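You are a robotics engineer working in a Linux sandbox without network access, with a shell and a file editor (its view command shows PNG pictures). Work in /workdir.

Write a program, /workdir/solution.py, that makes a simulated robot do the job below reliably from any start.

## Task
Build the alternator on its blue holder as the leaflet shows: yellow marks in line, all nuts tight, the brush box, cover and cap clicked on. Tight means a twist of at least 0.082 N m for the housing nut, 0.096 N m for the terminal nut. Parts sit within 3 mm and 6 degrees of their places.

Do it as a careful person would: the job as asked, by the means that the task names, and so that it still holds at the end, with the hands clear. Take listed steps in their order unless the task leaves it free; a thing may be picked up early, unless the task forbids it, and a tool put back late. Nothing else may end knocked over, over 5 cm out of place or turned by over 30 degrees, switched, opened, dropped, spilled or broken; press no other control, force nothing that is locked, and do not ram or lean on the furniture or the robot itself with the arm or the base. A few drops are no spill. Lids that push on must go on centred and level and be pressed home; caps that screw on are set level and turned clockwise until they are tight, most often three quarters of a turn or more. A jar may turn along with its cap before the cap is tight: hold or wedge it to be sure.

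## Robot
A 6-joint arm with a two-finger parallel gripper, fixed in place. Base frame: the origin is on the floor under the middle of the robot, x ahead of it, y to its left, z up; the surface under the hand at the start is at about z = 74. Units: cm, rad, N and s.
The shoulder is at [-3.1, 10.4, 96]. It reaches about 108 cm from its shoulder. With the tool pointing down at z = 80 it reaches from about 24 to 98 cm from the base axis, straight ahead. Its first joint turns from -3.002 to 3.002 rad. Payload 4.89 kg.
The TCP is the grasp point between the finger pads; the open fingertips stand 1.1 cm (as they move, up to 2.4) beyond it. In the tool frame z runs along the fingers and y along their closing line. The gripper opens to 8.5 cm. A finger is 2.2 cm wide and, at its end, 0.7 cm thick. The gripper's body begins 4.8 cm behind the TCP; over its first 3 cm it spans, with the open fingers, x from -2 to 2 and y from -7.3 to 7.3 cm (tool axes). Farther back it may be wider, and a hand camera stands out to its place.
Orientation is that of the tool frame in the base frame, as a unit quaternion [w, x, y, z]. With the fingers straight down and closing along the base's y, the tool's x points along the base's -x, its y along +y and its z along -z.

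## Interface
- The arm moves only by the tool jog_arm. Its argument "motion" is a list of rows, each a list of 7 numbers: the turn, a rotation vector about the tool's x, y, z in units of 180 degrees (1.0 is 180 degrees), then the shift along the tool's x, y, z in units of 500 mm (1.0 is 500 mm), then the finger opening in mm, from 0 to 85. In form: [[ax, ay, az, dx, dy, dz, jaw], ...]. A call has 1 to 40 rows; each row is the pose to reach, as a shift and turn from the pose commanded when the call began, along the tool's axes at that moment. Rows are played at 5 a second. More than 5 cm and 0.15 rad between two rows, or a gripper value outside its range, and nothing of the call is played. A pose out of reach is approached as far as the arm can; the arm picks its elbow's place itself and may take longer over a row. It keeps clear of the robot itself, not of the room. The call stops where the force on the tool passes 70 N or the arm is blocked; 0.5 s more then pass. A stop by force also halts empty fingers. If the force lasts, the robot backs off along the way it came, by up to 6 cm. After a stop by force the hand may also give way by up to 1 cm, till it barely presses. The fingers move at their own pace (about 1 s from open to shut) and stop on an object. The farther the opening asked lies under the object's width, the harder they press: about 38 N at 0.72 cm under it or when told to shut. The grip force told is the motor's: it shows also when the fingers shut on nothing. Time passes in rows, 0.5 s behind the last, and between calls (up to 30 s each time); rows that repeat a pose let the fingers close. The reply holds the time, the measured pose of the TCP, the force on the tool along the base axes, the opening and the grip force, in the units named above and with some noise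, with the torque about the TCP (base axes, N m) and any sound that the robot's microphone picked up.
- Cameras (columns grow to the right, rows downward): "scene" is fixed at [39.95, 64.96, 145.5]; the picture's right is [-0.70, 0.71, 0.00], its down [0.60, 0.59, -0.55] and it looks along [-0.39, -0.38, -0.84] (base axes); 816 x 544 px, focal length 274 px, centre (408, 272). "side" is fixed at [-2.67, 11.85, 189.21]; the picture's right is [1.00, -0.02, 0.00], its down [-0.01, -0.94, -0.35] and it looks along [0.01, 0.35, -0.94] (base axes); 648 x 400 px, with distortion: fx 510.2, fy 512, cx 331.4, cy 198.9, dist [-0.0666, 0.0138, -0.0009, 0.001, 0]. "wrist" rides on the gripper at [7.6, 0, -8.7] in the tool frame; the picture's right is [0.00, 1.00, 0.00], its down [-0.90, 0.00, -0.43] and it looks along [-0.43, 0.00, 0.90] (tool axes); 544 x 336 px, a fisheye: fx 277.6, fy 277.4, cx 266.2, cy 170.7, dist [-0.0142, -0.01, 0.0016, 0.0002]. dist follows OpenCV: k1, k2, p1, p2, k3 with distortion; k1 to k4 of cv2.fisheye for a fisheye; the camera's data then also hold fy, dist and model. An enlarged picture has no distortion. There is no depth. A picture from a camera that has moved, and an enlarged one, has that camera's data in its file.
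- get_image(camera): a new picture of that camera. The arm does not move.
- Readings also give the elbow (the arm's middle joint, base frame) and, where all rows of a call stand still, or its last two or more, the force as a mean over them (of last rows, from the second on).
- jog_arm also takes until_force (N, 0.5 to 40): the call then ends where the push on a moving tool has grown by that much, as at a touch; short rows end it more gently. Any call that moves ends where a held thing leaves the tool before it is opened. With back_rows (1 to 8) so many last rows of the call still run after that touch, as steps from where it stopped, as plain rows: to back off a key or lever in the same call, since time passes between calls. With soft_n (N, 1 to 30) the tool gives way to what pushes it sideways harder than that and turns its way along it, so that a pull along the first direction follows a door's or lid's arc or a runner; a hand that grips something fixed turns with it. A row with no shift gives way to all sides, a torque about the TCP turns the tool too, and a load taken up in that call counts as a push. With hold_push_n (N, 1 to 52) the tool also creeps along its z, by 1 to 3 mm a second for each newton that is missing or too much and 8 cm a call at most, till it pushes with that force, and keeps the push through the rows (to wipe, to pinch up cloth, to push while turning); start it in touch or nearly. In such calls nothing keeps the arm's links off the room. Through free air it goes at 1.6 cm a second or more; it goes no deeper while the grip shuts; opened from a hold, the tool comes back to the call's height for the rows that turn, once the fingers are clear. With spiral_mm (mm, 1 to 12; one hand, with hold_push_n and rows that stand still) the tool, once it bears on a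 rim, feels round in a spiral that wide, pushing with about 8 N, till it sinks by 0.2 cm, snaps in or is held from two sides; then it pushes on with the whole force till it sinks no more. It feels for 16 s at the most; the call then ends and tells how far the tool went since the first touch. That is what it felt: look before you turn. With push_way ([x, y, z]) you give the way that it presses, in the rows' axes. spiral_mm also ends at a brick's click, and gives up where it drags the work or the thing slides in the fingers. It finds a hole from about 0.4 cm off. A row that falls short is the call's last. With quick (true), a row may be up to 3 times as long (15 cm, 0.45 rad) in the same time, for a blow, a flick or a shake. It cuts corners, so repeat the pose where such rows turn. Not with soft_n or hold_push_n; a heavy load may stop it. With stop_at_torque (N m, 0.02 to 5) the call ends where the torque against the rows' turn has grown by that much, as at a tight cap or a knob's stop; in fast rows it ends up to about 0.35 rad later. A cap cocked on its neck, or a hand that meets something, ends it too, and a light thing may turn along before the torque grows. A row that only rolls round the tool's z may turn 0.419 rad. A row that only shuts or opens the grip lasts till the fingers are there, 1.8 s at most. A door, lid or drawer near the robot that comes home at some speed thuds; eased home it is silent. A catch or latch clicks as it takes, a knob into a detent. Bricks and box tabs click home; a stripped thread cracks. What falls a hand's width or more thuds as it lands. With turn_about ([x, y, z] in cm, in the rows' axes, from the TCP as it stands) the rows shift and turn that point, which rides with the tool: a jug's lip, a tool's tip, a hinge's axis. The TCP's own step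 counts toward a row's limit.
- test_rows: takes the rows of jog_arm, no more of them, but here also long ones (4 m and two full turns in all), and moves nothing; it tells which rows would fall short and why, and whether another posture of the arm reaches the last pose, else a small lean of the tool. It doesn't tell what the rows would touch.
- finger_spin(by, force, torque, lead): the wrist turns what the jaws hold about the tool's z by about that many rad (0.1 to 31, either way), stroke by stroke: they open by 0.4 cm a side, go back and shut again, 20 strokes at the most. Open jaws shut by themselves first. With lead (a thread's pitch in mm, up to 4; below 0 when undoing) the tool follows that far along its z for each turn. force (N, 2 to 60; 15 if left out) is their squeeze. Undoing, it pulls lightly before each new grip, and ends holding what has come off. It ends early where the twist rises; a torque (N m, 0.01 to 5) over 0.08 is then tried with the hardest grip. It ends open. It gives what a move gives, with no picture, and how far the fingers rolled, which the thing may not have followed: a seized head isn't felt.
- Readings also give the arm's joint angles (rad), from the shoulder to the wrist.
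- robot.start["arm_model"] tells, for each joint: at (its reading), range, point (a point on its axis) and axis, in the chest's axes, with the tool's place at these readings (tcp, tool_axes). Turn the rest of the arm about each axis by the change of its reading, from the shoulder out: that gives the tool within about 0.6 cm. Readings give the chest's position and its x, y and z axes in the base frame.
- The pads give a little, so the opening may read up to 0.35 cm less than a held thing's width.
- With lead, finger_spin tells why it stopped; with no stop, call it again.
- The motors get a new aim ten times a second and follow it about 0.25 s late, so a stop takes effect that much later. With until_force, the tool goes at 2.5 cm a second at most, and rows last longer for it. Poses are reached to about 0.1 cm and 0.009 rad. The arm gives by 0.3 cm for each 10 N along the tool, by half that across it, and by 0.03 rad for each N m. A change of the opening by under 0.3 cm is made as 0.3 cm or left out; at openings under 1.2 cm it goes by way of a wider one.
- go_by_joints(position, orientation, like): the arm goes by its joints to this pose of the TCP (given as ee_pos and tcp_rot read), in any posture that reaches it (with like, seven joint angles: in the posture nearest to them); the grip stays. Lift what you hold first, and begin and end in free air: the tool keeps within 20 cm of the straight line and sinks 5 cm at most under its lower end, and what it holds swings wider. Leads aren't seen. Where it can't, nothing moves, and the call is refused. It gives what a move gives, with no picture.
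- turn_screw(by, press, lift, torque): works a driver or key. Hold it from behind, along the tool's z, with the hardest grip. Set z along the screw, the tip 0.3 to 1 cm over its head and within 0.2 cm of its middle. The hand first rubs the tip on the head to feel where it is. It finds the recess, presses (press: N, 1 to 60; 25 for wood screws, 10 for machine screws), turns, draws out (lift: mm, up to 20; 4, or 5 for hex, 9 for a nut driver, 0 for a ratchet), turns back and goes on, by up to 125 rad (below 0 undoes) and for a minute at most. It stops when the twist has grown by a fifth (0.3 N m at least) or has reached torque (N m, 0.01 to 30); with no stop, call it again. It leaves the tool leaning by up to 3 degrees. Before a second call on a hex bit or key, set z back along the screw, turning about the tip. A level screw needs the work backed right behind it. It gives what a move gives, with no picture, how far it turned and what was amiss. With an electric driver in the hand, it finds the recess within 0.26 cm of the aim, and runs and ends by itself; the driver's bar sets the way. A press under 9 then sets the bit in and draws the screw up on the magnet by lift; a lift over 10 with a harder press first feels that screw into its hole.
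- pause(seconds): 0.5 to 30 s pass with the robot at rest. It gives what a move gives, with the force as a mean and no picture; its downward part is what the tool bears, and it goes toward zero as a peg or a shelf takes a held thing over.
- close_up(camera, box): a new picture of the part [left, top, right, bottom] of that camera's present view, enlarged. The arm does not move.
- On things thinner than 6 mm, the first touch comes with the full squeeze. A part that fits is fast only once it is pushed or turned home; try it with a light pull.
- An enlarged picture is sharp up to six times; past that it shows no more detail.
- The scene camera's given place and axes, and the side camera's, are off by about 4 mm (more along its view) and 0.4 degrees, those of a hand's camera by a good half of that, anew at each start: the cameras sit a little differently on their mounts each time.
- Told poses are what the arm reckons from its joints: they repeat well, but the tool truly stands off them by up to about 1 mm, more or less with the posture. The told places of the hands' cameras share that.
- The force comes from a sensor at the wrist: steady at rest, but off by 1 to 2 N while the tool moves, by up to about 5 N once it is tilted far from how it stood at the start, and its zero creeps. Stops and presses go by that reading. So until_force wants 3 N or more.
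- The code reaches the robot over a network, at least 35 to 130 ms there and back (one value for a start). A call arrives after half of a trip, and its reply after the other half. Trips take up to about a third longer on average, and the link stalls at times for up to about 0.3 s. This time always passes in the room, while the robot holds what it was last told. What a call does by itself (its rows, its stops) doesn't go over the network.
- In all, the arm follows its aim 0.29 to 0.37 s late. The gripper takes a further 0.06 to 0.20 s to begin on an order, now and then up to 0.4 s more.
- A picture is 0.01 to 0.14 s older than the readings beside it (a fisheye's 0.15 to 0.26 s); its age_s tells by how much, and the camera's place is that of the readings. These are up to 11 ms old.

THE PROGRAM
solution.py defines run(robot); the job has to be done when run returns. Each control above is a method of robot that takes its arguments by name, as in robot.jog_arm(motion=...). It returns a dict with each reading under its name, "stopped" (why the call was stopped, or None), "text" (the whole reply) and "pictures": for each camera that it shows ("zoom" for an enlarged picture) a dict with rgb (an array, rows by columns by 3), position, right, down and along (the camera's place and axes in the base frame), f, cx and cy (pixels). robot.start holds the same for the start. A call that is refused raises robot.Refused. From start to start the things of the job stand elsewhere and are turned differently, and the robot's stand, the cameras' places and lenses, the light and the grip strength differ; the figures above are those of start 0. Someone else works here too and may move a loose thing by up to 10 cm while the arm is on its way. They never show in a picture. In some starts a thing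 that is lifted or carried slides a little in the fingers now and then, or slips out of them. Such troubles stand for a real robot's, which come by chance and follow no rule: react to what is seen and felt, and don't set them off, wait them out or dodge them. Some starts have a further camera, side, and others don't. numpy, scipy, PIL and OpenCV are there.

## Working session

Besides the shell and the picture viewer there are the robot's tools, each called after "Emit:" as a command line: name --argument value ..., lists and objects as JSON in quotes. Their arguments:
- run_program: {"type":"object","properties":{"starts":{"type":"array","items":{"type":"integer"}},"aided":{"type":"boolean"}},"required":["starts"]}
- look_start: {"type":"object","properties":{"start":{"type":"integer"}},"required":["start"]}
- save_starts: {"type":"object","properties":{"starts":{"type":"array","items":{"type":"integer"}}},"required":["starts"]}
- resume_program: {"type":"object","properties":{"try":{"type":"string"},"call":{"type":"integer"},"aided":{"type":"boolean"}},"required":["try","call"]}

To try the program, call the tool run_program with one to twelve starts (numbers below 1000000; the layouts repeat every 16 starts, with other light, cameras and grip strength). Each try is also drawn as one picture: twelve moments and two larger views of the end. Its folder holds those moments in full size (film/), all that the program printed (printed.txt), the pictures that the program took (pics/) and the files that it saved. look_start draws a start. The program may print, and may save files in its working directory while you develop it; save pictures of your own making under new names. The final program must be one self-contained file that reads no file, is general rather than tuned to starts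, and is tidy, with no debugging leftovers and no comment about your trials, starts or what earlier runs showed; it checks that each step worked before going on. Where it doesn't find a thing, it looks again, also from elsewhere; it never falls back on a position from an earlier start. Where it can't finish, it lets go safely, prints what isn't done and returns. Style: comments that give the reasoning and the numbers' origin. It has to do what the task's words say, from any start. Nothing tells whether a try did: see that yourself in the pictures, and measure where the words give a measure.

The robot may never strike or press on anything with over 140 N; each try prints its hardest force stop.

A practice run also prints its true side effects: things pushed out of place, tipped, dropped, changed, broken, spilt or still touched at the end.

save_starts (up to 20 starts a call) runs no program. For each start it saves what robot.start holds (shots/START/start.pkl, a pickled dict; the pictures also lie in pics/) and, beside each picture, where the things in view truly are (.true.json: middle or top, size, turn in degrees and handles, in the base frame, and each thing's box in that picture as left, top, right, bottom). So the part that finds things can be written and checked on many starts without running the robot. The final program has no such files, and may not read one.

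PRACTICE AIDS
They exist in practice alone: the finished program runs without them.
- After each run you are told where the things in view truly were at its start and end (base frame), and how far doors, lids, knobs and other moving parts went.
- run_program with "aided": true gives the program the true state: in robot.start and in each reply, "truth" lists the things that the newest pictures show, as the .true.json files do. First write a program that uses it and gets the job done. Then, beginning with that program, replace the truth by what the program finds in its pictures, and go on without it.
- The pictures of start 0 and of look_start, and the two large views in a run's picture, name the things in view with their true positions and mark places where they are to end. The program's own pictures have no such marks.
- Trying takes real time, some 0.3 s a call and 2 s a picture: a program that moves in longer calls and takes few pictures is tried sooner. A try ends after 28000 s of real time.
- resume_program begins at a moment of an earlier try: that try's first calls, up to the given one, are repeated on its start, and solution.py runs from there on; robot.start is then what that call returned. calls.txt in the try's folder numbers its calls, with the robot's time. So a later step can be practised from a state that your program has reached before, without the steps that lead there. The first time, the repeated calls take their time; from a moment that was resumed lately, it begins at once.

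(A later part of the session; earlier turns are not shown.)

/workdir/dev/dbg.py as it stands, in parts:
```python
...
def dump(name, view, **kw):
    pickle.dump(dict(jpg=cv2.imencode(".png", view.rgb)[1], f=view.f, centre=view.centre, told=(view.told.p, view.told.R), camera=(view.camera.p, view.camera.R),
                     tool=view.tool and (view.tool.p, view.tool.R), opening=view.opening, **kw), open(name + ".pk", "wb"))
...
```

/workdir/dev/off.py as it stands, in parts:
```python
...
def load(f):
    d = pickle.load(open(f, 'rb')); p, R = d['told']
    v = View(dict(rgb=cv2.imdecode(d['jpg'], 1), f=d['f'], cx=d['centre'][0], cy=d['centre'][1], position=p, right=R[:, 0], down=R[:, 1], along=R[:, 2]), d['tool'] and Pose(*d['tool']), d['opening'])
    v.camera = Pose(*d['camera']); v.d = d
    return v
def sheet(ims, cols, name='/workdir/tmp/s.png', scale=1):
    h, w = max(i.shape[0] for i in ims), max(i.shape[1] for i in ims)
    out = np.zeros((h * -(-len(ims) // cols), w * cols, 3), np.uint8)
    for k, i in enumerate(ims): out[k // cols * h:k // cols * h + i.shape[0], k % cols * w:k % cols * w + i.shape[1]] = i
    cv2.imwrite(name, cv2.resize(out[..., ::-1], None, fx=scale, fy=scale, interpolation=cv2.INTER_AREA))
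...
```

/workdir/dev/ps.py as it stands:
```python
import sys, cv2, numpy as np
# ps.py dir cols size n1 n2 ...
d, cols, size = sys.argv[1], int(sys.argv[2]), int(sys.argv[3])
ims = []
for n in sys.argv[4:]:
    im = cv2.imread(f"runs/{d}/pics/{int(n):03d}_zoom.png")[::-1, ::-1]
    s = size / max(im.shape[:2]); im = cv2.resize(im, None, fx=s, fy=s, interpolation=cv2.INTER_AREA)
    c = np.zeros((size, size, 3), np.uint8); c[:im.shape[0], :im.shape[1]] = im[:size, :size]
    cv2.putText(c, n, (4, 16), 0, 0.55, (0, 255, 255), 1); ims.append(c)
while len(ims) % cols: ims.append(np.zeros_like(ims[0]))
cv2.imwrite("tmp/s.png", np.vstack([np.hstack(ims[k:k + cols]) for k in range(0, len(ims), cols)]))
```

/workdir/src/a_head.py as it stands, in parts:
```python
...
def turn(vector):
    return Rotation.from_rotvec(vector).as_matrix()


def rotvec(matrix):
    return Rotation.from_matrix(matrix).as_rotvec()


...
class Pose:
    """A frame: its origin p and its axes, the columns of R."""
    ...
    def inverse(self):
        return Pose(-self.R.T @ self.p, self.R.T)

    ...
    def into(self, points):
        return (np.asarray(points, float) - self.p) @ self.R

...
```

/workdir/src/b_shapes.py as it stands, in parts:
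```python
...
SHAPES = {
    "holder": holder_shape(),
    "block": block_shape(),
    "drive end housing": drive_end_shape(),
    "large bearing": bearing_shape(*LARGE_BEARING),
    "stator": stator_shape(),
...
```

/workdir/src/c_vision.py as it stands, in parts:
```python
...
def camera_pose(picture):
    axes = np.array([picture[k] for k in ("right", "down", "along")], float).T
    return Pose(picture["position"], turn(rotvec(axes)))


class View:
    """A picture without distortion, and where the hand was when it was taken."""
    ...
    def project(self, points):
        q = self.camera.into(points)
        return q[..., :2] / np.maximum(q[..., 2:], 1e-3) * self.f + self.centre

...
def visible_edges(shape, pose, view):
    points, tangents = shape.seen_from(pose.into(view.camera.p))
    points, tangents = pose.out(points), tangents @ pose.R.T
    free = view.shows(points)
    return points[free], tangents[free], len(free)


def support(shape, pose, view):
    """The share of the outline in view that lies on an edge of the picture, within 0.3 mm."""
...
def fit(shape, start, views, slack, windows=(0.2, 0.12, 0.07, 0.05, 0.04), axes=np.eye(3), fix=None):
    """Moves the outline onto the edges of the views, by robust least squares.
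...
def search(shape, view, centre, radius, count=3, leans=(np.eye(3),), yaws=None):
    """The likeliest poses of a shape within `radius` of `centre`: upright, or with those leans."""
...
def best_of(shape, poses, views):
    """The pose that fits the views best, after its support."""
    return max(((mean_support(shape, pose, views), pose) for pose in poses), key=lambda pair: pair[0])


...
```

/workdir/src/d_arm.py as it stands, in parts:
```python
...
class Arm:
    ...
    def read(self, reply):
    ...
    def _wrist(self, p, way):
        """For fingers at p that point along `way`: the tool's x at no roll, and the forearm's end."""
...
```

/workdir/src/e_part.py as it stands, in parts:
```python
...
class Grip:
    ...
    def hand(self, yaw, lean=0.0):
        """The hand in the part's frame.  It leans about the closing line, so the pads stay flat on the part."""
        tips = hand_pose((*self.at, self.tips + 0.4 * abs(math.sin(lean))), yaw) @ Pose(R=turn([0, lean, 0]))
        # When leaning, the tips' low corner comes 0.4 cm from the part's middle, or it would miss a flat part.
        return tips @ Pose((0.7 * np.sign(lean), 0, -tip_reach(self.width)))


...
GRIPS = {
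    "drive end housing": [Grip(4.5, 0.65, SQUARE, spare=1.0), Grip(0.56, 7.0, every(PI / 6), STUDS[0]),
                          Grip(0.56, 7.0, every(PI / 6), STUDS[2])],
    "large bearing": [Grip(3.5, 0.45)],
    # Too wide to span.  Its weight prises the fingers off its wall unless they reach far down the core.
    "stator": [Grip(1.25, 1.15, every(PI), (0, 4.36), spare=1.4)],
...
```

View /workdir/tmp/s.png

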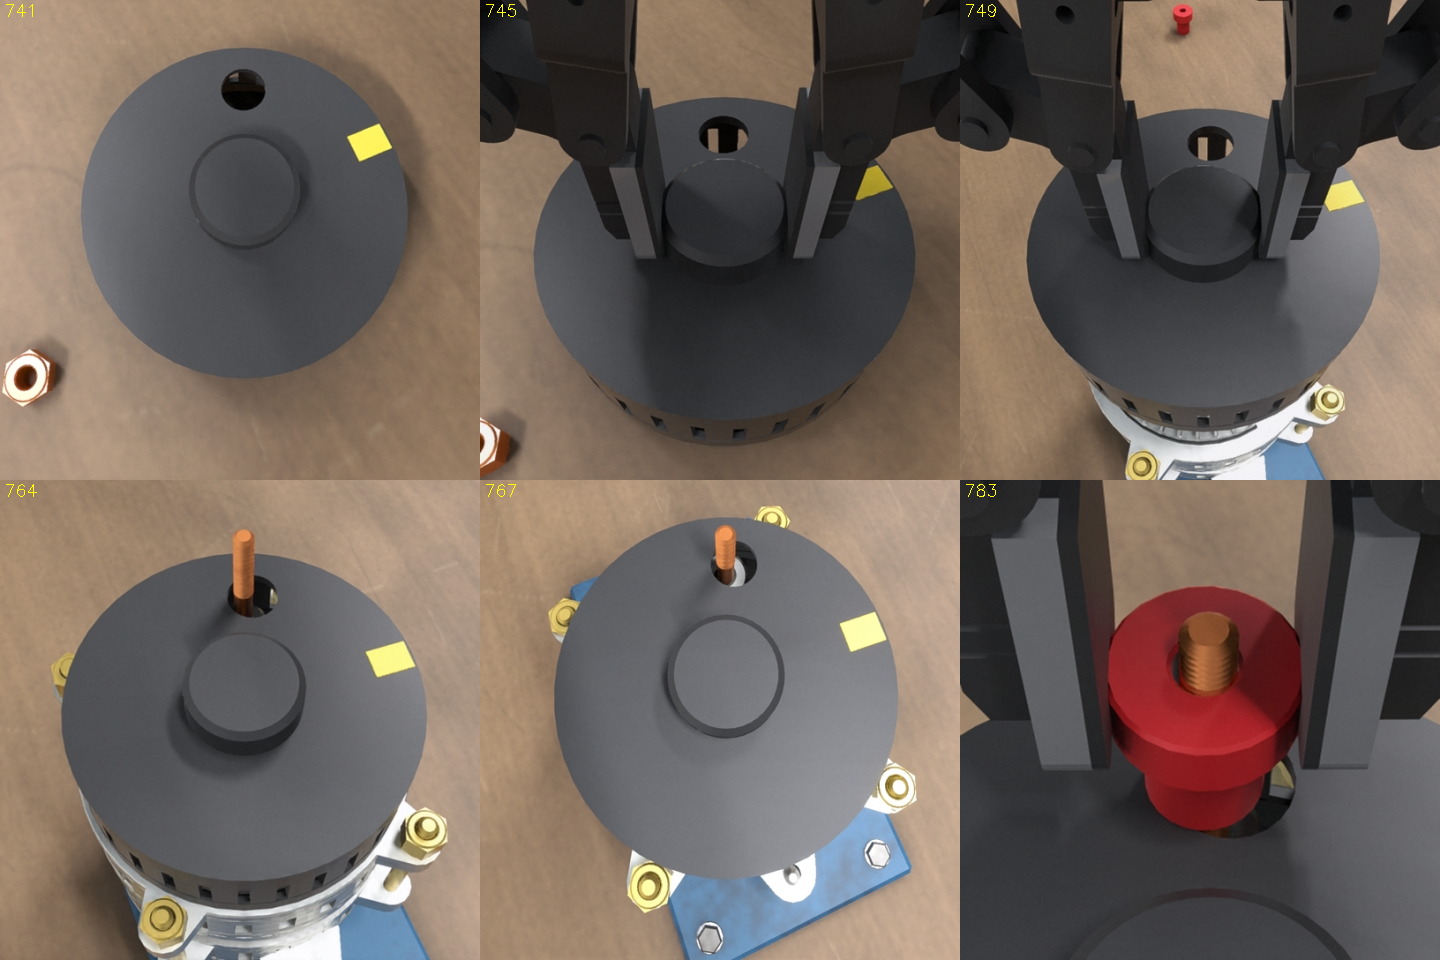

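```bash
cd /workdir && cat > dev/pl.py <<'E'
import sys, json, glob, re, numpy as np
# list close-ups of a run with call number, time, camera place
d = sys.argv[1]; lo, hi = int(sys.argv[2]), int(sys.argv[3])
calls = [l.split() for l in open(f"runs/{d}/calls.txt") if l[0].isdigit()]
cu = [(int(c[0]), c[1]) for c in calls if c[3] == "close_up"]
pics = sorted(int(re.search(r"(\d+)_zoom", f).group(1)) for f in glob.glob(f"runs/{d}/pics/*_zoom.json"))
assert len(cu) == len(pics), (len(cu), len(pics))
print("; ".join(f"{c}/{p} {np.round(json.load(open(f'runs/{d}/pics/{p:03d}_zoom.json'))['position']).astype(int).tolist()}".replace(", ", ",") for (c, t), p in zip(cu, pics) if lo <= c <= hi))
E
python3 dev/pl.py 041_start120 600 700; echo; python3 dev/pl.py 041_start119 680 790; echo; python3 dev/pl.py 041_start127 770 900
```

```text
604/658 [67,-19,101]; 607/661 [66,-11,101]; 620/674 [49,-22,101]; 623/677 [56,-19,101]; 626/681 [49,-28,90]; 630/685 [45,-24,85]; 634/689 [58,-5,100]; 641/696 [58,-2,103]; 644/699 [58,-10,104]; 647/702 [66,-28,94]; 651/706 [69,-21,86]; 655/710 [56,-22,108]; 657/712 [56,-22,107]; 664/720 [56,-22,107]; 667/723 [60,-15,107]; 670/726 [40,-48,91]; 674/730 [35,-48,86]; 678/734 [61,-5,103]; 681/737 [61,-6,101]; 695/752 [62,-2,105]; 698/755 [62,-10,105]

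681/737 [73,37,98]; 684/740 [73,38,96]; 687/743 [70,46,94]; 690/747 [75,45,94]; 694/751 [74,52,86]; 698/755 [50,40,108]; 700/757 [50,40,107]; 707/764 [46,43,107]; 710/767 [53,45,107]; 713/770 [63,3,91]; 717/774 [64,8,86]; 721/778 [61,39,103]; 730/788 [63,38,105]; 733/791 [58,44,105]; 738/796 [85,28,96]; 744/802 [85,28,85]; 753/811 [78,15,117]; 754/812 [78,15,117]; 759/817 [89,20,96]; 765/823 [90,22,87]; 770/828 [76,12,90]; 779/838 [78,17,97]; 783/842 [75,15,89]; 787/846 [53,52,106]

780/841 [40,51,94]; 783/844 [33,57,100]; 786/847 [32,58,100]; 789/850 [39,52,94]; 800/861 [40,51,94]; 803/864 [33,57,100]; 806/867 [32,58,100]; 809/870 [39,52,94]; 820/882 [39,51,94]; 823/885 [33,57,100]; 826/888 [32,58,100]; 829/891 [39,52,94]; 840/902 [39,52,94]; 843/905 [33,57,100]; 846/908 [32,58,100]; 849/911 [39,52,94]; 860/923 [40,51,94]; 863/926 [33,57,100]; 866/929 [32,58,99]; 869/932 [39,52,94]
```

```bash
cd /workdir && python3 dev/ps.py 041_start120 3 360 681 685 689 696 699 && cp tmp/s.png tmp/s1.png; python3 dev/pl.py 041_start127 730 780; python3 dev/pl.py 041_start119 787 830; python3 dev/ps.py 041_start119 3 360 838 842 846 && python3 -c "
import cv2,numpy as np
cv2.imwrite('tmp/s.png',np.vstack([cv2.imread('tmp/s1.png'),cv2.imread('tmp/s.png')]))"
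```

```text
742/802 [57,43,105]; 745/805 [49,45,105]; 748/808 [32,59,89]; 752/812 [38,59,86]; 760/820 [41,50,103]; 763/823 [35,56,103]; 766/826 [32,58,100]; 769/829 [39,52,94]; 780/841 [40,51,94]
787/846 [53,52,106]; 801/860 [52,55,110]; 804/863 [55,48,110]; 807/866 [62,11,90]; 811/870 [64,16,87]; 815/874 [54,49,108]; 817/876 [54,49,107]; 820/879 [54,49,102]; 827/887 [54,35,90]
```

View /workdir/tmp/s.png

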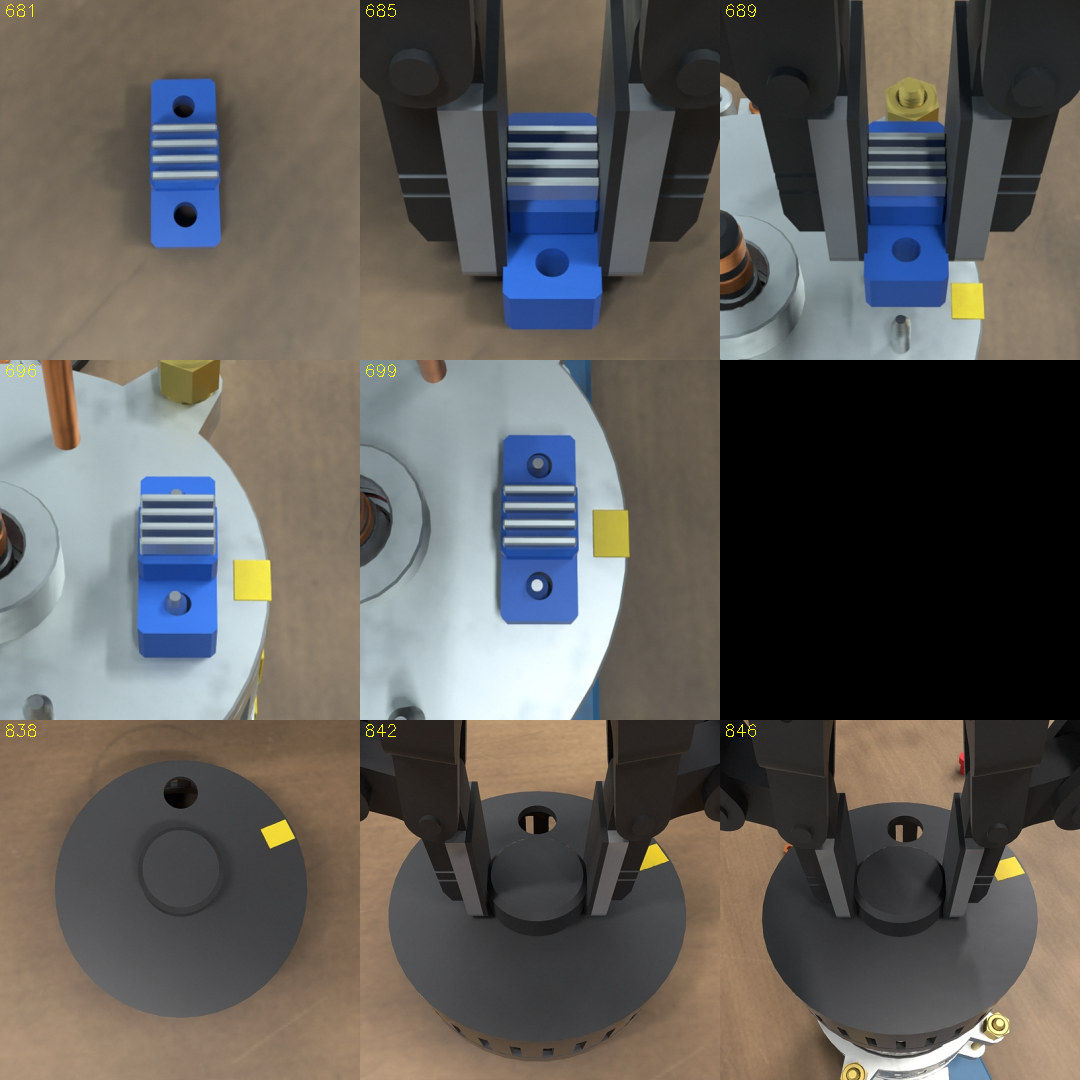

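```bash
cd /workdir && python3 dev/ps.py 041_start120 4 330 726 730 734 737 752 755 && cp tmp/s.png tmp/s1.png; python3 dev/ps.py 041_start127 4 330 808 812 820 823 826 829 841 844 && python3 -c "
import cv2,numpy as np
cv2.imwrite('tmp/s.png',np.vstack([cv2.imread('tmp/s1.png'),cv2.imread('tmp/s.png')]))"
```

```text
(no output)
```

View /workdir/tmp/s.png

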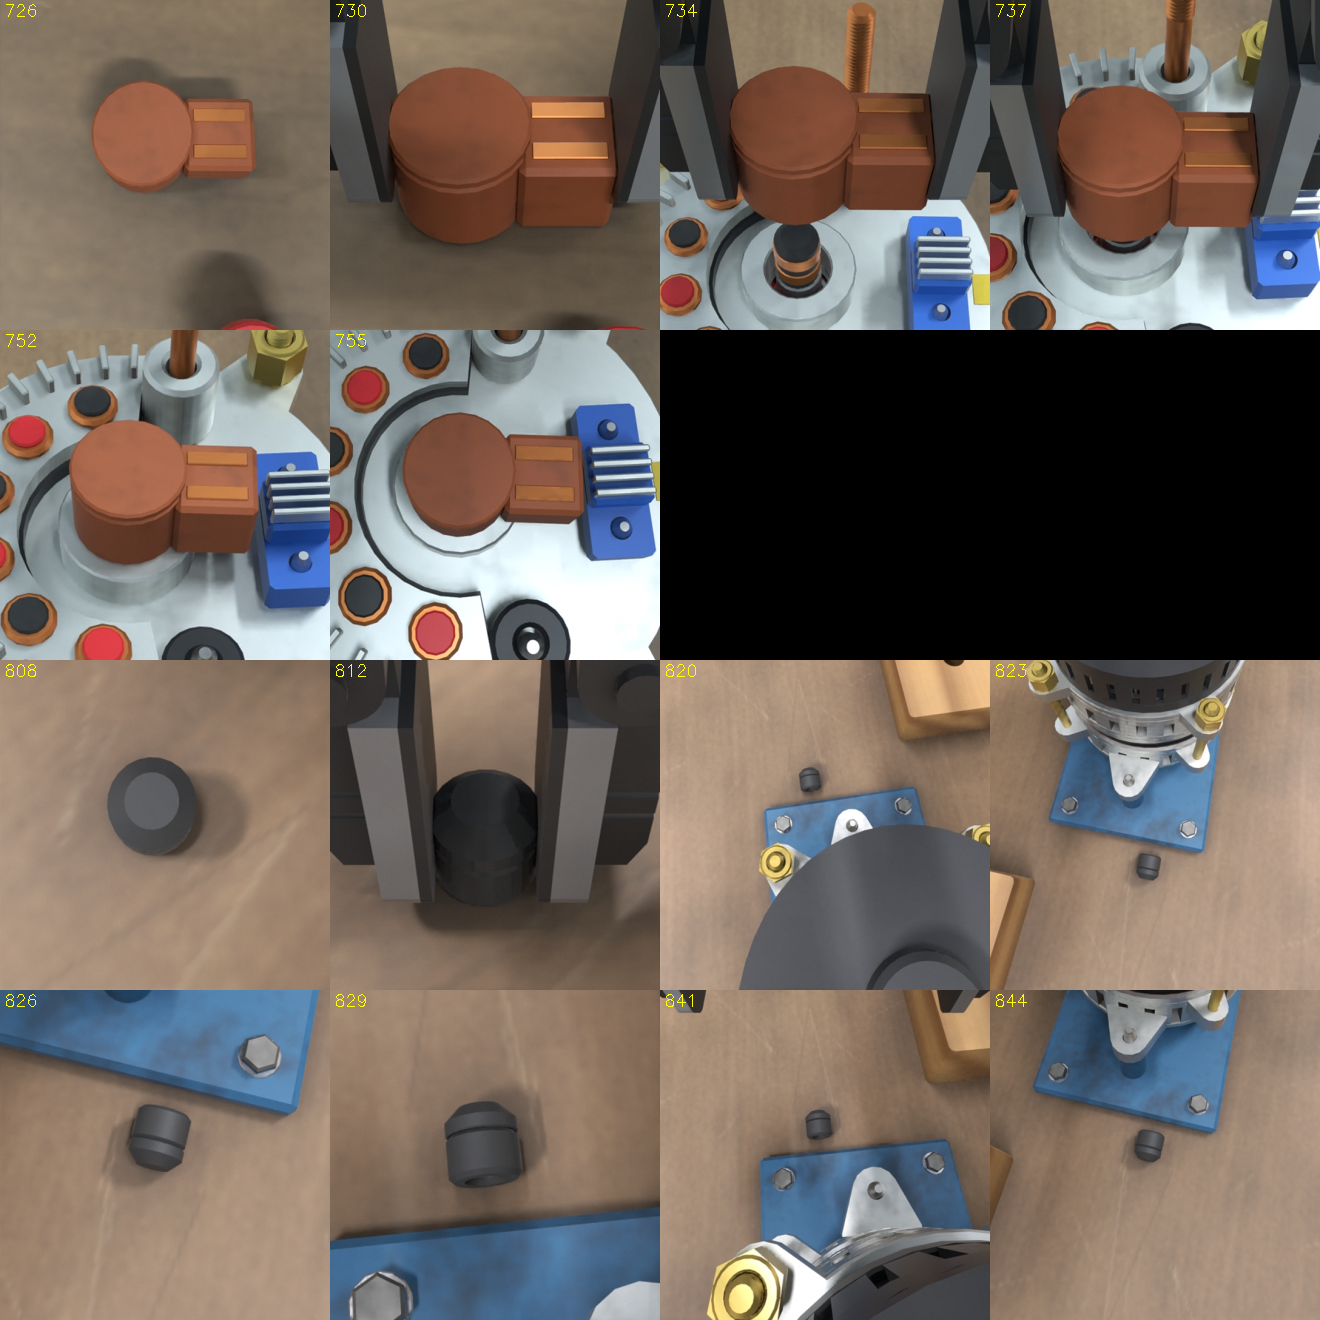

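```bash
cd /workdir && cat dev/off.py; cat tmp/f1.py | head -40; python3 - <<'E'
import json, numpy as np, math
for n in (730,734,737,752,755):
    d=json.load(open(f'runs/041_start120/pics/{n}_zoom.json')); print(n, d['position'], math.degrees(math.atan2(d['right'][1],d['right'][0])), d['right'][2])
E
sed -n 675,696p runs/041_start120/calls.txt | tr '\n' ';'; sed -n 752,782p runs/041_start127/calls.txt | tr '\n' ';'
```

```text
import pickle, glob, sys, time
for f in sorted(glob.glob('/workdir/src/[a-y]_*.py')): exec(open(f).read())
np.set_printoptions(suppress=True, precision=2, linewidth=170)
def load(f):
    d = pickle.load(open(f, 'rb')); p, R = d['told']
    v = View(dict(rgb=cv2.imdecode(d['jpg'], 1), f=d['f'], cx=d['centre'][0], cy=d['centre'][1], position=p, right=R[:, 0], down=R[:, 1], along=R[:, 2]), d['tool'] and Pose(*d['tool']), d['opening'])
    v.camera = Pose(*d['camera']); v.d = d
    return v
def sheet(ims, cols, name='/workdir/tmp/s.png', scale=1):
    h, w = max(i.shape[0] for i in ims), max(i.shape[1] for i in ims)
    out = np.zeros((h * -(-len(ims) // cols), w * cols, 3), np.uint8)
    for k, i in enumerate(ims): out[k // cols * h:k // cols * h + i.shape[0], k % cols * w:k % cols * w + i.shape[1]] = i
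    cv2.imwrite(name, cv2.resize(out[..., ::-1], None, fx=scale, fy=scale, interpolation=cv2.INTER_AREA))
RUNS = sorted(glob.glob('/workdir/runs/01[89]_*/truth.pk'), key=lambda f: int(f.split('start')[1].split('/')[0]))
NAMES = {'wound stator': 'stator', 'small rotor': 'rotor', 'bearing sleeve': 'sleeve', 'small rectifier': 'rectifier', 'blue regulator': 'regulator', 'terminal bush': 'bush', 'end cover': 'cover', 'terminal cap': 'cap'}
def survey(f):
    d = pickle.load(open(f, 'rb')); H = Pose(*d['holder']); things = []
    for t in d['truth']:
        n = NAMES.get(t['name'], t['name']); pose = Pose.level([*t['centre'][:2], t['foot_top_z'][0]], math.radians(t['yaw']))
        off = {'rectifier': (0, -1.33, 0), 'brush box': (0, .68, 0), 'drive end housing': (-.28, 0, 0)}.get(n, (0, 0, 0))
        things.append((n, pose @ Pose(off)))
    return H, [load(g) for g in sorted(glob.glob(f.replace('truth.pk', 's*.pk')))], things
exec(open('/workdir/dev/off.py').read())
class R: 
    start={"tcp_rot":[0,0,1,0],"ee_pos":[50,30,100],"grip_width":8.5,"ft_force":[0,0,0],"wrist_torque":[0,0,0],"stopped":None,"chest position":[0,0,96],"arm_model":{"point":[[6,0,0]]}}
R.start=pickle.load(open('/workdir/shots/0/start.pkl','rb'))
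w=Handler(R); w.others=np.array([[0,0,1,74.]])
for name in TOPPLED:
  for shape in TOPPLED[name]:
    p=Part(name,Pose.level([55,20,74],0.4)); p.shape=shape; t=time.time()
    cs=w.choices(p); c=cs[0]
    if c.tipping:
        own=c.tipping[-1]@c.hand.inverse()@c.pose@shape.rest@p.tipped().rest.inverse()
        print(name,round(shape.tilt,2),len(cs),sum(bool(c.tipping) for c in cs),'lean',c.lean,'end lean',round(math.acos(-c.tipping[-1].R[2,2]),2),'fall',round(own.p[2]-74,2),p.tipped().fall,round(own.tilt,2),round(time.time()-t,1))
    else: print(name,shape.tilt,len(cs),'NO tipping')
730 [35.17, -48.39, 85.91] 95.56691211280811 -0.0013
734 [60.8, -4.97, 102.75] 1.0428766021179163 -0.0059
737 [61.35, -5.88, 100.81] -2.814337108100311 -0.0108
752 [62.14, -1.94, 104.72] -2.9004601063824995 -0.0015
755 [61.74, -9.94, 104.7] -2.8890152973827963 -0.0016
675 1200.8 s jog_arm;676 1205.7 s jog_arm;677 1206.8 s pause;678 1206.8 s close_up;679 1208.3 s jog_arm;680 1210.3 s jog_arm;681 1210.3 s close_up;682 1228.3 s jog_arm;683 1229.4 s jog_arm;684 1231.7 s jog_arm;685 1232.6 s jog_arm;686 1234.9 s jog_arm;687 1236.4 s jog_arm;688 1238.1 s jog_arm;689 1240.8 s jog_arm;690 1243.1 s jog_arm;691 1244.4 s jog_arm;692 1245.7 s jog_arm;693 1248.4 s jog_arm;694 1249.4 s pause;695 1249.5 s close_up;696 1251.4 s jog_arm;752 1340.3 s close_up;753 1342.0 s jog_arm;754 1343.8 s jog_arm;755 1345.4 s pause;756 1347.0 s jog_arm;757 1348.3 s jog_arm;758 1351.2 s jog_arm;759 1352.2 s pause;760 1352.3 s close_up;761 1358.2 s jog_arm;762 1359.2 s pause;763 1359.3 s close_up;764 1366.4 s jog_arm;765 1367.4 s pause;766 1367.5 s close_up;767 1373.4 s jog_arm;768 1374.4 s pause;769 1374.5 s close_up;770 1374.6 s test_rows;771 1379.9 s jog_arm;772 1382.6 s jog_arm;773 1384.1 s jog_arm;774 1385.6 s pause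;775 1386.7 s jog_arm;776 1387.5 s jog_arm;777 1387.6 s test_rows;778 1392.9 s jog_arm;779 1393.9 s pause;780 1394.0 s close_up;781 1399.9 s jog_arm;782 1400.9 s pause;
```

```bash
cd /workdir && grep -h "\] hand " runs/0[23]*/printed.txt | awk '{print}' | python3 -c "
import sys,re,numpy as np
n=0
for l in sys.stdin:
    m=re.search(r'hand (.*?) \[.*sup ([\d.]+) d=\[(.*?)\] r=\[(.*?)\]',l)
    if not m: continue
    n+=1
    d=np.array(m.group(3).split(),float); r=np.array(m.group(4).split(),float)
    if np.abs(d).max()>0.02 or np.abs(r).max()>0.005: print(m.group(1),m.group(2),d,r)
print(n)" | sort | uniq | head -120; ls runs/*/v*_hand_*.pk | wc -l
```

```text
630
brush box 0.85 [-0.144  0.005  0.107] [ 0.007 -0.034  0.137]
brush box 0.89 [-0.096 -0.008 -0.136] [ 0.003 -0.018 -0.002]
brush box 0.92 [-0.086 -0.004  0.067] [ 0.001 -0.018 -0.001]
brush box 0.93 [-0.209 -0.     0.048] [-0.002 -0.017  0.004]
bush 0.92 [-0.002  0.002 -0.311] [-0.001  0.004  0.   ]
cap 0.93 [-0.072 -0.002  0.178] [ 0.001 -0.019  0.001]
cover 0.86 [0.037 0.009 0.106] [-0.001  0.011  0.007]
drive end housing 0.87 [-0.    -0.003  0.395] [0.    0.004 0.009]
housing nut 0.94 [ 0.    -0.003 -0.129] [ 0.     0.002 -0.006]
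housing nut 0.94 [-0.01   0.005  0.109] [ 0.    -0.005 -0.004]
housing nut 0.96 [-0.005  0.002 -0.205] [ 0.     0.002 -0.007]
housing nut 0.96 [-0.008 -0.    -0.09 ] [ 0.001  0.    -0.013]
housing nut 0.98 [-0.001  0.001 -0.089] [ 0.    -0.003 -0.003]
housing nut 0.99 [-0.012  0.003 -0.173] [ 0.     0.002 -0.005]
housing nut 1.00 [-0.008  0.003 -0.106] [-0.    -0.006  0.005]
rectifier 0.78 [0.041 0.007 0.201] [-0.     0.043 -0.005]
rectifier 0.86 [-0.238  0.012  0.495] [-0.001 -0.112  0.01 ]
regulator 0.74 [0.382 0.003 0.086] [-0.     0.187  0.005]
regulator 0.80 [-0.019 -0.001  0.337] [0.    0.069 0.011]
regulator 0.89 [-0.074 -0.002  0.031] [-0.    -0.053  0.006]
rotor 0.63 [-0.072 -0.01   0.043] [ 0.001 -0.009  0.001]
rotor 0.64 [-0.063  0.004  0.451] [-0.001 -0.006 -0.   ]
rotor 0.64 [-0.138  0.089 -0.022] [-0.    -0.015 -0.018]
rotor 0.65 [-0.044 -0.008  0.631] [ 0.001 -0.005  0.001]
rotor 0.65 [-0.057 -0.004  0.345] [ 0.    -0.009  0.   ]
rotor 0.65 [-0.154  0.018  0.14 ] [-0.002 -0.017 -0.002]
rotor 0.65 [-0.181  0.009 -0.004] [-0.001 -0.018 -0.001]
rotor 0.67 [-0.056 -0.002  0.031] [ 0.    -0.007 -0.   ]
rotor 0.67 [0.053 0.025 0.009] [-0.002  0.003  0.   ]
rotor 0.67 [0.342 0.096 0.259] [-0.001  0.036 -0.02 ]
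rotor 0.68 [-0.052 -0.013  0.055] [ 0.001 -0.007  0.   ]
rotor 0.68 [-0.234  0.016  0.16 ] [-0.001 -0.018 -0.001]
rotor 0.69 [-0.004 -0.008  0.097] [ 0.001 -0.004  0.   ]
rotor 0.69 [-0.251  0.028  0.21 ] [-0.002 -0.02  -0.005]
rotor 0.69 [-0.285  0.022  0.814] [-0.002 -0.023 -0.003]
rotor 0.70 [-0.311  0.007  0.838] [-0.001 -0.031 -0.002]
rotor 0.70 [-0.645  0.003  0.305] [ 0.    -0.061  0.001]
rotor 0.70 [0.036 0.005 0.329] [-0.002 -0.003 -0.   ]
rotor 0.71 [ 0.086 -0.023  0.028] [ 0.003  0.007 -0.002]
rotor 0.71 [ 0.093 -0.008  0.055] [ 0.001  0.006 -0.   ]
rotor 0.71 [-0.011 -0.005  0.079] [ 0.001  0.    -0.   ]
rotor 0.71 [-0.086 -0.009  0.053] [ 0.001 -0.01   0.001]
rotor 0.72 [-0.03   0.007  0.031] [-0.001 -0.006 -0.   ]
rotor 0.72 [0.013 0.001 0.035] [-0.  0. -0.]
rotor 0.73 [ 0.106 -0.004  0.086] [ 0.     0.008 -0.   ]
rotor 0.73 [-0.025  0.003  0.041] [-0.001 -0.006 -0.   ]
rotor 0.73 [-0.035  0.006  0.035] [-0.001 -0.005 -0.   ]
rotor 0.73 [-0.099  0.012 -0.016] [-0.001 -0.012 -0.001]
rotor 0.75 [-0.026  0.001  0.009] [-0.    -0.004 -0.   ]
rotor 0.76 [-0.065  0.005  0.038] [-0.001 -0.008 -0.   ]
rotor 0.78 [0.01  0.01  0.062] [-0.001 -0.001 -0.   ]
rotor 0.79 [-0.105 -0.002  0.052] [ 0.    -0.011  0.   ]
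rotor 0.81 [-0.106 -0.014  0.097] [ 0.002 -0.011  0.002]
sleeve 0.69 [-0.002 -0.001 -0.022] [-0.     0.017 -0.   ]
sleeve 0.75 [ 0.001  0.    -0.177] [ 0.     0.009 -0.   ]
sleeve 0.76 [-0.016 -0.002 -0.081] [ 0.     0.007 -0.   ]
slip ring housing 0.83 [ 0.372  0.015 -0.014] [-0.001  0.092 -0.001]
slip ring housing 0.88 [0.037 0.009 0.663] [0.    0.012 0.01 ]
slip ring housing 0.89 [0.022 0.006 0.63 ] [-0.001  0.007  0.009]
stator 0.50 [-0.062 -0.002  1.218] [ 0.001 -0.009  0.001]
stator 0.71 [ 0.006 -0.003  0.088] [-0.003  0.005  0.001]
stator 0.72 [ 0.014 -0.001  0.094] [ 0.004  0.005 -0.001]
stator 0.72 [-0.018  0.     0.104] [ 0.003  0.    -0.   ]
stator 0.72 [-0.018  0.002  0.15 ] [-0.004  0.002  0.001]
stator 0.72 [-0.026  0.003  0.075] [ 0.002 -0.001  0.001]
stator 0.72 [0.034 0.004 0.137] [-0.003  0.011  0.001]
stator 0.73 [-0.022  0.003  0.081] [0.003 0.001 0.   ]
stator 0.75 [ 0.01  -0.006  0.067] [ 0.003 -0.     0.   ]
stator 0.75 [ 0.015 -0.001  0.085] [-0.004  0.002  0.001]
stator 0.75 [-0.001  0.004  0.092] [-0.004  0.003  0.   ]
stator 0.75 [-0.005 -0.003  0.06 ] [-0.003 -0.     0.   ]
stator 0.75 [-0.016  0.006  0.146] [-0.003  0.002  0.   ]
stator 0.75 [-0.022 -0.005  0.061] [-0.002 -0.001  0.   ]
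stator 0.76 [ 0.001 -0.003  0.096] [0.003 0.001 0.001]
stator 0.76 [ 0.009 -0.002  0.099] [0.004 0.    0.   ]
stator 0.76 [ 0.011 -0.009  0.11 ] [0.004 0.    0.001]
stator 0.77 [ 0.017 -0.003  0.068] [ 0.003  0.001 -0.   ]
stator 0.77 [-0.002  0.004  0.084] [-0.003  0.    -0.   ]
stator 0.77 [0.055 0.001 0.113] [-0.004 -0.001 -0.   ]
stator 0.78 [ 0.004 -0.008  0.051] [ 0.002 -0.     0.001]
stator 0.78 [ 0.01  -0.     0.079] [-0.002  0.001  0.001]
stator 0.78 [ 0.01  -0.005  0.078] [ 0.004  0.002 -0.   ]
stator 0.78 [ 0.012 -0.012  0.063] [ 0.004  0.002 -0.001]
stator 0.79 [-0.004 -0.005  0.117] [ 0.005  0.006 -0.002]
stator 0.79 [-0.01  -0.004  0.071] [ 0.003 -0.001 -0.   ]
stator 0.79 [-0.02   0.004  0.1  ] [-0.003  0.001 -0.001]
stator 0.81 [-0.031  0.003  0.137] [-0.004  0.001  0.   ]
658
```

```bash
cd /workdir && cat > tmp/h0.py <<'E'
exec(open('/workdir/dev/off.py').read())
import json, re, os
def from_pic(run, n, opening):
    d = json.load(open(f'/workdir/runs/{run}/pics/{n:03d}_zoom.json')); d['rgb'] = cv2.imread(f'/workdir/runs/{run}/pics/{n:03d}_zoom.png')[..., ::-1].copy()
    w = json.load(open(sorted(glob.glob(f'/workdir/runs/{run}/pics/*_wrist.json'))[0]))
    mount = Pose([7.575, 0, -8.655], turn(rotvec(np.array([[0, 1, 0], [-0.9036, 0, -0.4284], [-0.4284, 0, 0.9036]]).T)))
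    return View(d, camera_pose(d) @ mount.inverse(), opening)
def pairs():
    out = []
    for run in sorted(glob.glob('/workdir/runs/03[3-9]_start*')):
        last = None
        for f in sorted(glob.glob(run + '/v*_grip_*.pk') + glob.glob(run + '/v*_hand_*.pk')):
            if '_hand_' in f and last and last.split('_')[-1] == f.split('_')[-1]: out.append((last, f))
            last = f
    return out
def overlay(shape, pose, view, size=400):
    im = view.rgb.copy(); pts, _, _ = visible_edges(shape, pose, view)
    for u in view.project(pts): cv2.circle(im, (int(round(u[0] * 8)), int(round(u[1] * 8))), 8, (0, 255, 0), -1, cv2.LINE_AA, 3)
    s = size / max(im.shape[:2]); return cv2.resize(im[::-1, ::-1], None, fx=s, fy=s, interpolation=cv2.INTER_AREA)
def extra():
    out = []
    for run, a, b, name in (('041_start124', 745, 749, 'cover'), ('041_start119', 842, 846, 'cover'), ('041_start120', 730, 734, 'brush box'), ('041_start120', 730, 737, 'brush box')):
        g = GRIPS[name][0]; va, vb = from_pic(run, a, g.width - .1), from_pic(run, b, g.width - .1); shape = SHAPES[name]
        s, pose = best_of(shape, [fit(shape, va.tool @ g.hand(y).inverse(), [va], (.2, .2, .2, .005, .005, .05), (0.3, .2, .12, .07, .05, .04), axes=va.tool.R) for y in g.yaws], [va])
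        out.append((run + name + str(b), name, va, pose, vb))
    return out
E
cat > tmp/h1.py <<'E'
exec(open('/workdir/tmp/h0.py').read())
np.set_printoptions(precision=3)
ims=[]
for tag, name, va, pose, vb in extra():
    shape = SHAPES[name]; tool = vb.tool
    old = vb.camera @ va.camera.inverse() @ pose
    print(tag, 'held', support(shape, pose, va), 'old', support(shape, old, vb))
    res = []
    for spin, swing, sunk, side in itertools.product((0, .07, -.07, .14, -.14), (0, .1, -.1), (-.2, 0, .2, .4), (0, .2, -.2)):
        guess = tool @ Pose((side, 0, sunk), turn([0, swing, spin])) @ tool.inverse() @ old
        p = fit(shape, guess, [vb], (0.1, 0.02, 0.2, 0.005, 0.05, 0.06), axes=tool.R)
        res.append((support(shape, p, vb), p))
    res.sort(key=lambda e: -e[0])
    for s, p in res[:40:8]: print('  ', round(s, 3), tool.into(p.p) - tool.into(old.p), tool.R.T @ rotvec(p.R @ old.R.T))
    ims += [overlay(shape, pose, va), overlay(shape, old, vb), overlay(shape, res[0][1], vb)]
sheet(ims[:3]+ims[6:], 3)
E
python3 tmp/h1.py
```

```text
041_start124cover749 held 0.910159170627594 old 0.7869431376457214
   0.928 [-0.018 -0.018  0.003] [0.001 0.    0.076]
   0.928 [-0.029 -0.017  0.015] [ 0.001 -0.     0.075]
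   0.919 [-0.018  0.005  0.005] [-0.     0.     0.073]
   0.808 [-0.032 -0.005  0.022] [ 0.    -0.     0.006]
   0.791 [-0.025 -0.006  0.008] [ 0.    -0.    -0.088]
041_start119cover846 held 0.8704255819320679 old 0.7582722306251526
   0.921 [ 0.027 -0.002 -0.005] [0.    0.001 0.065]
   0.916 [ 0.03   0.009 -0.008] [-0.     0.001  0.062]
   0.907 [0.017 0.004 0.007] [-0.     0.     0.062]
   0.902 [0.023 0.009 0.001] [-0.     0.001  0.061]
   0.791 [0.016 0.001 0.   ] [-0.    -0.001 -0.001]
041_start120brush box734 held 0.8950288891792297 old 0.2484004646539688
   0.924 [-0.049  0.011 -0.395] [-0.    -0.02   0.003]
   0.913 [-0.015  0.008 -0.439] [-0.001 -0.018  0.005]
   0.869 [-0.09   0.001 -0.37 ] [-0.003 -0.029  0.006]
   0.768 [ 0.003  0.008 -0.546] [-0.002 -0.099 -0.049]
   0.672 [-0.035  0.028 -0.42 ] [-0.009 -0.023 -0.22 ]
041_start120brush box737 held 0.8950288891792297 old 0.2804442346096039
   0.921 [ 0.01   0.008 -0.452] [-0.003 -0.012  0.005]
   0.881 [-0.046  0.002 -0.402] [-0.001 -0.023  0.008]
   0.795 [-0.142  0.012 -0.278] [-0.001 -0.029  0.   ]
   0.709 [-0.434 -0.003 -0.079] [-0.003 -0.086  0.013]
   0.659 [-0.08  0.03 -0.39] [ 0.    -0.091 -0.069]
```

View /workdir/tmp/s.png

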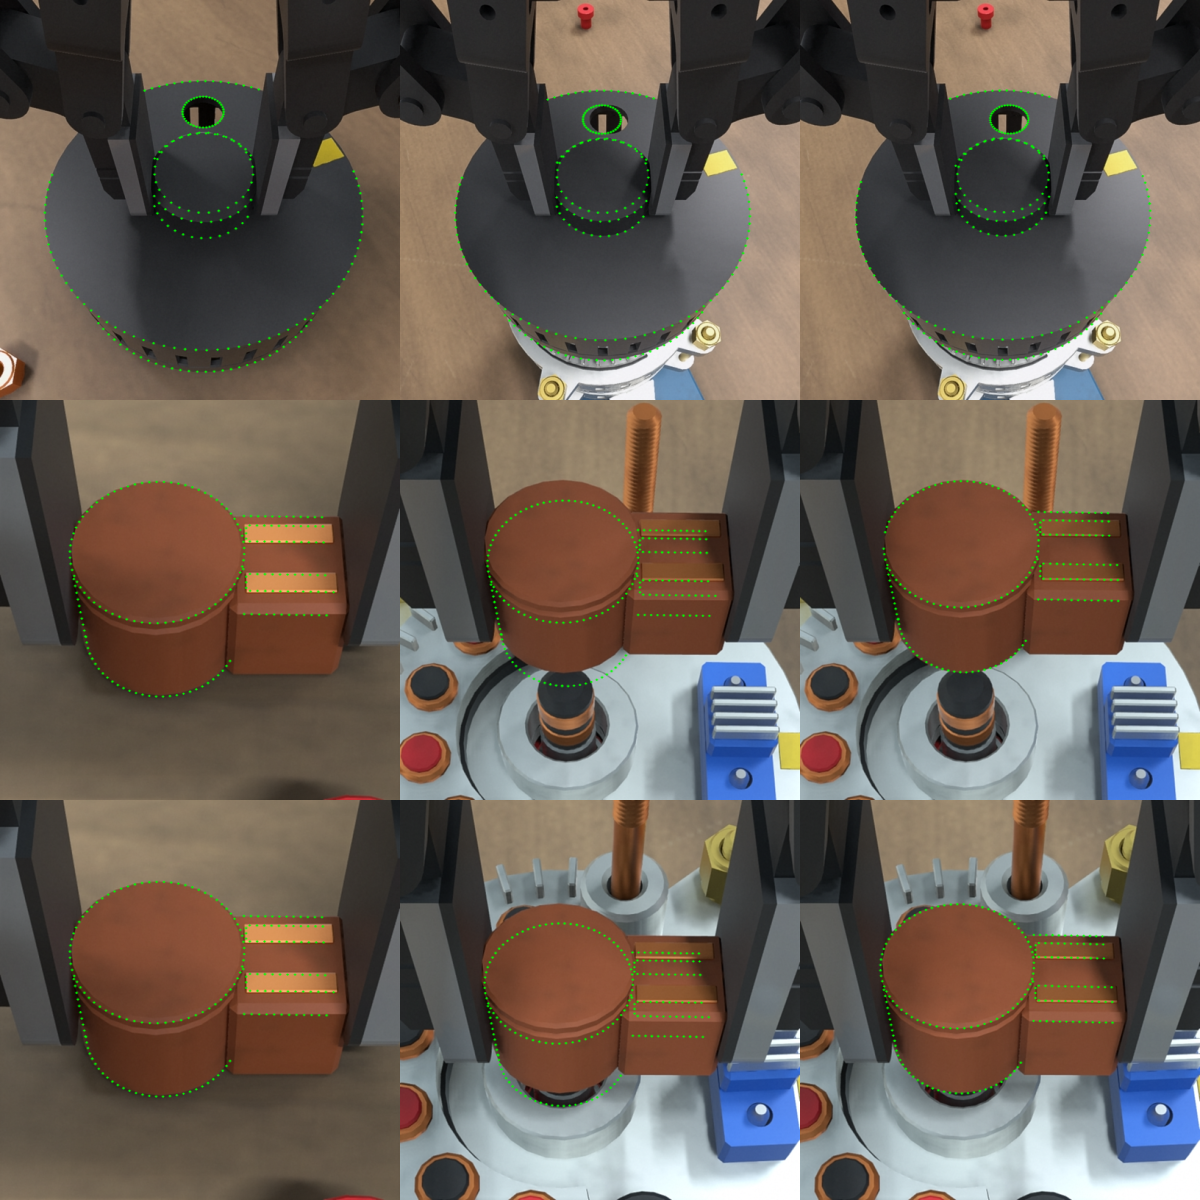

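```bash
cd /workdir && cat > tmp/h2.py <<'E'
exec(open('/workdir/tmp/h0.py').read())
np.set_printoptions(precision=3); cv2.setNumThreads(1)
part_k=int(sys.argv[1]); out=[]
for n,(a,b) in enumerate(pairs()):
    if n%2!=part_k: continue
    va,vb=load(a),load(b); name=vb.d['part']; shape=SHAPES[name]; tool=vb.tool
    pose=Pose(*va.d['pose']); prog=Pose(*vb.d['pose'])
    if pose.tilt>0.3 or tool.R[2,2]>-0.9: continue
    old=vb.camera@va.camera.inverse()@pose
    hs,so,sp=support(shape,pose,va),support(shape,old,vb),support(shape,prog,vb)
    if hs<0.4: continue
    res=[]
    spins=(0,.07,-.07,.14,-.14) if shape.period or name=='stator' else (0,)
    full = so<0.93*hs
    for spin,swing,sunk,side in itertools.product(spins,(0,.12,-.12) if full else (0,),(-.6,-.4,-.2,0,.2,.4,.7) if full else (0,),(0,.3,-.3) if full else (0,)):
        if (spin!=0)+(swing!=0)+(side!=0)>1: continue
        guess=tool@Pose((side,0,sunk),turn([0,swing,spin]))@tool.inverse()@old
        p=fit(shape,guess,[vb],(0.1,0.02,0.2,0.005,0.05,0.06),axes=tool.R)
        res.append((support(shape,p,vb),p))
    s,p=max(res,key=lambda e:e[0])
    m=tool.inverse()@p@old.inverse()@tool
    out.append((b,name,hs,so,sp,s,m.p,rotvec(m.R),tool.into(p.p)-tool.into(prog.p),tool.R.T@rotvec(p.R@prog.R.T)))
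pickle.dump(out,open(f'/workdir/tmp/h2_{part_k}.pk','wb'))
E
export OMP_NUM_THREADS=1 OPENBLAS_NUM_THREADS=1; time (python3 tmp/h2.py 0 & python3 tmp/h2.py 1; wait); python3 - <<'E'
import pickle, numpy as np
np.set_printoptions(suppress=True, precision=2, linewidth=200)
r=sum([pickle.load(open(f'/workdir/tmp/h2_{k}.pk','rb')) for k in (0,1)],[]); print(len(r))
for b,name,hs,so,sp,s,d,rv,e,er in sorted(r,key=lambda e:e[1]):
    if s>so+0.08 and (np.abs(d).max()>0.12 or np.abs(rv).max()>0.03): print(b.split('/')[3][:12],b.split('/')[4][1:5],name[:10],f'held {hs:.2f} old {so:.2f} prog {sp:.2f} best {s:.2f}',d,rv,'MISS' if s>sp+0.05 else '', e if s>sp+0.05 else '')
E
```

```text
476
039_start105 0075 brush box held 0.67 old 0.53 prog 0.85 best 0.88 [-0.05  0.01  0.08] [-0.   -0.02  0.13]  
034_start32 0749 brush box held 0.91 old 0.34 prog 0.89 best 0.90 [-0.03 -0.   -0.15] [ 0.   -0.02 -0.01]  
039_start106 0675 bush held 0.92 old 0.24 prog 0.92 best 0.92 [-0.03 -0.   -0.29] [-0.  0.  0.]  
034_start47 0066 cap held 0.94 old 0.83 prog 0.83 best 0.95 [-0.06  0.    0.12] [-0.   -0.02 -0.  ] MISS [-0.13  0.01  0.12]
034_start40 0728 cap held 0.84 old 0.46 prog 0.93 best 0.94 [-0.05 -0.    0.24] [ 0.   -0.02  0.  ]  
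034_start38 0103 drive end  held 0.88 old 0.40 prog 0.87 best 0.89 [-0.02 -0.    0.43] [0.   0.   0.01]  
034_start40 0282 housing nu held 0.98 old 0.35 prog 0.94 best 0.95 [ 0.02 -0.   -0.16] [-0.   -0.   -0.04]  
034_start33 0337 housing nu held 0.99 old 0.39 prog 0.96 best 0.97 [ 0.06  0.01 -0.22] [ 0.    0.01 -0.01]  
034_start33 0398 housing nu held 1.00 old 0.30 prog 1.00 best 1.00 [ 0.1   0.   -0.23] [-0.   -0.01  0.01]  
034_start40 0243 housing nu held 0.97 old 0.87 prog 0.87 best 0.97 [-0.18  0.    0.22] [0.   0.02 0.01] MISS [-0.14  0.    0.22]
039_start104 0284 housing nu held 0.99 old 0.20 prog 0.99 best 1.00 [ 0.08 -0.   -0.34] [-0.    0.01  0.  ]  
033_start41 0581 rectifier held 0.83 old 0.71 prog 0.71 best 0.81 [-0.24 -0.01  0.37] [ 0.   -0.02 -0.  ] MISS [-0.3  -0.    0.32]
034_start32 0725 rectifier held 0.83 old 0.44 prog 0.78 best 0.81 [-0.12 -0.01  0.05] [-0.    0.04 -0.01]  
034_start47 0590 rectifier held 0.88 old 0.39 prog 0.86 best 0.90 [ 0.28 -0.01  0.09] [ 0.   -0.15  0.01]  
038_start59 0705 regulator held 0.97 old 0.46 prog 0.74 best 0.86 [-0.06 -0.    0.17] [0.   0.04 0.01] MISS [-0.33 -0.01  0.08]
039_start100 0592 regulator held 0.85 old 0.43 prog 0.89 best 0.91 [ 0.04 -0.    0.08] [ 0.   -0.06  0.01]  
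039_start101 0579 regulator held 0.43 old 0.43 prog 0.43 best 0.57 [ 0.06 -0.01 -0.12] [0.   0.04 0.02] MISS [ 0.18 -0.02 -0.12]
033_start45 0051 rotor held 0.68 old 0.31 prog 0.64 best 0.64 [ 0.01 -0.    0.45] [-0.   -0.01 -0.  ]  
034_start32 0210 rotor held 0.67 old 0.39 prog 0.68 best 0.68 [-0.02 -0.    0.17] [-0.   -0.02 -0.  ]  
034_start32 0260 rotor held 0.61 old 0.35 prog 0.69 best 0.70 [-0.   -0.    0.22] [-0.   -0.02 -0.01]  
039_start100 0051 rotor held 0.65 old 0.45 prog 0.69 best 0.69 [0.01 0.   0.14] [0. 0. 0.]  
039_start102 0049 rotor held 0.68 old 0.24 prog 0.70 best 0.47 [-0.05 -0.    0.75] [-0.  0.  0.]  
034_start32 0225 rotor held 0.62 old 0.24 prog 0.65 best 0.67 [ 0.03 -0.    0.38] [ 0.   -0.01  0.  ]  
034_start32 0235 rotor held 0.66 old 0.27 prog 0.69 best 0.70 [ 0.02 -0.    0.8 ] [-0.   -0.03 -0.01]  
034_start32 0285 rotor held 0.62 old 0.43 prog 0.65 best 0.66 [ 0.03 -0.    0.19] [-0.   -0.01 -0.01]  
038_start48 0142 rotor held 0.51 old 0.26 prog 0.70 best 0.68 [ 0.03 -0.02  0.38] [-0.  0.  0.]  
038_start59 0160 rotor held 0.71 old 0.28 prog 0.65 best 0.66 [0.   0.   0.65] [ 0. -0.  0.]  
039_start101 0180 rotor held 0.74 old 0.36 prog 0.73 best 0.74 [-0.04  0.    0.14] [ 0.    0.01 -0.  ]  
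038_start59 0325 sleeve held 0.72 old 0.35 prog 0.75 best 0.75 [-0.02  0.   -0.18] [ 0.    0.01 -0.  ]  
039_start102 0277 slip ring  held 0.85 old 0.28 prog 0.88 best 0.88 [-0.04  0.01  0.69] [0.   0.01 0.01]  
039_start104 0220 slip ring  held 0.86 old 0.23 prog 0.89 best 0.89 [-0.04  0.    0.66] [-0.    0.01  0.01]  
034_start40 0129 stator held 0.72 old 0.51 prog 0.75 best 0.75 [-0.03 -0.01  0.14] [-0.  0.  0.]  
033_start46 0136 stator held 0.77 old 0.50 prog 0.72 best 0.72 [-0.04 -0.01  0.14] [-0.  0.  0.]  
real	0m24.522s
user	0m46.150s
sys	0m0.474s
```

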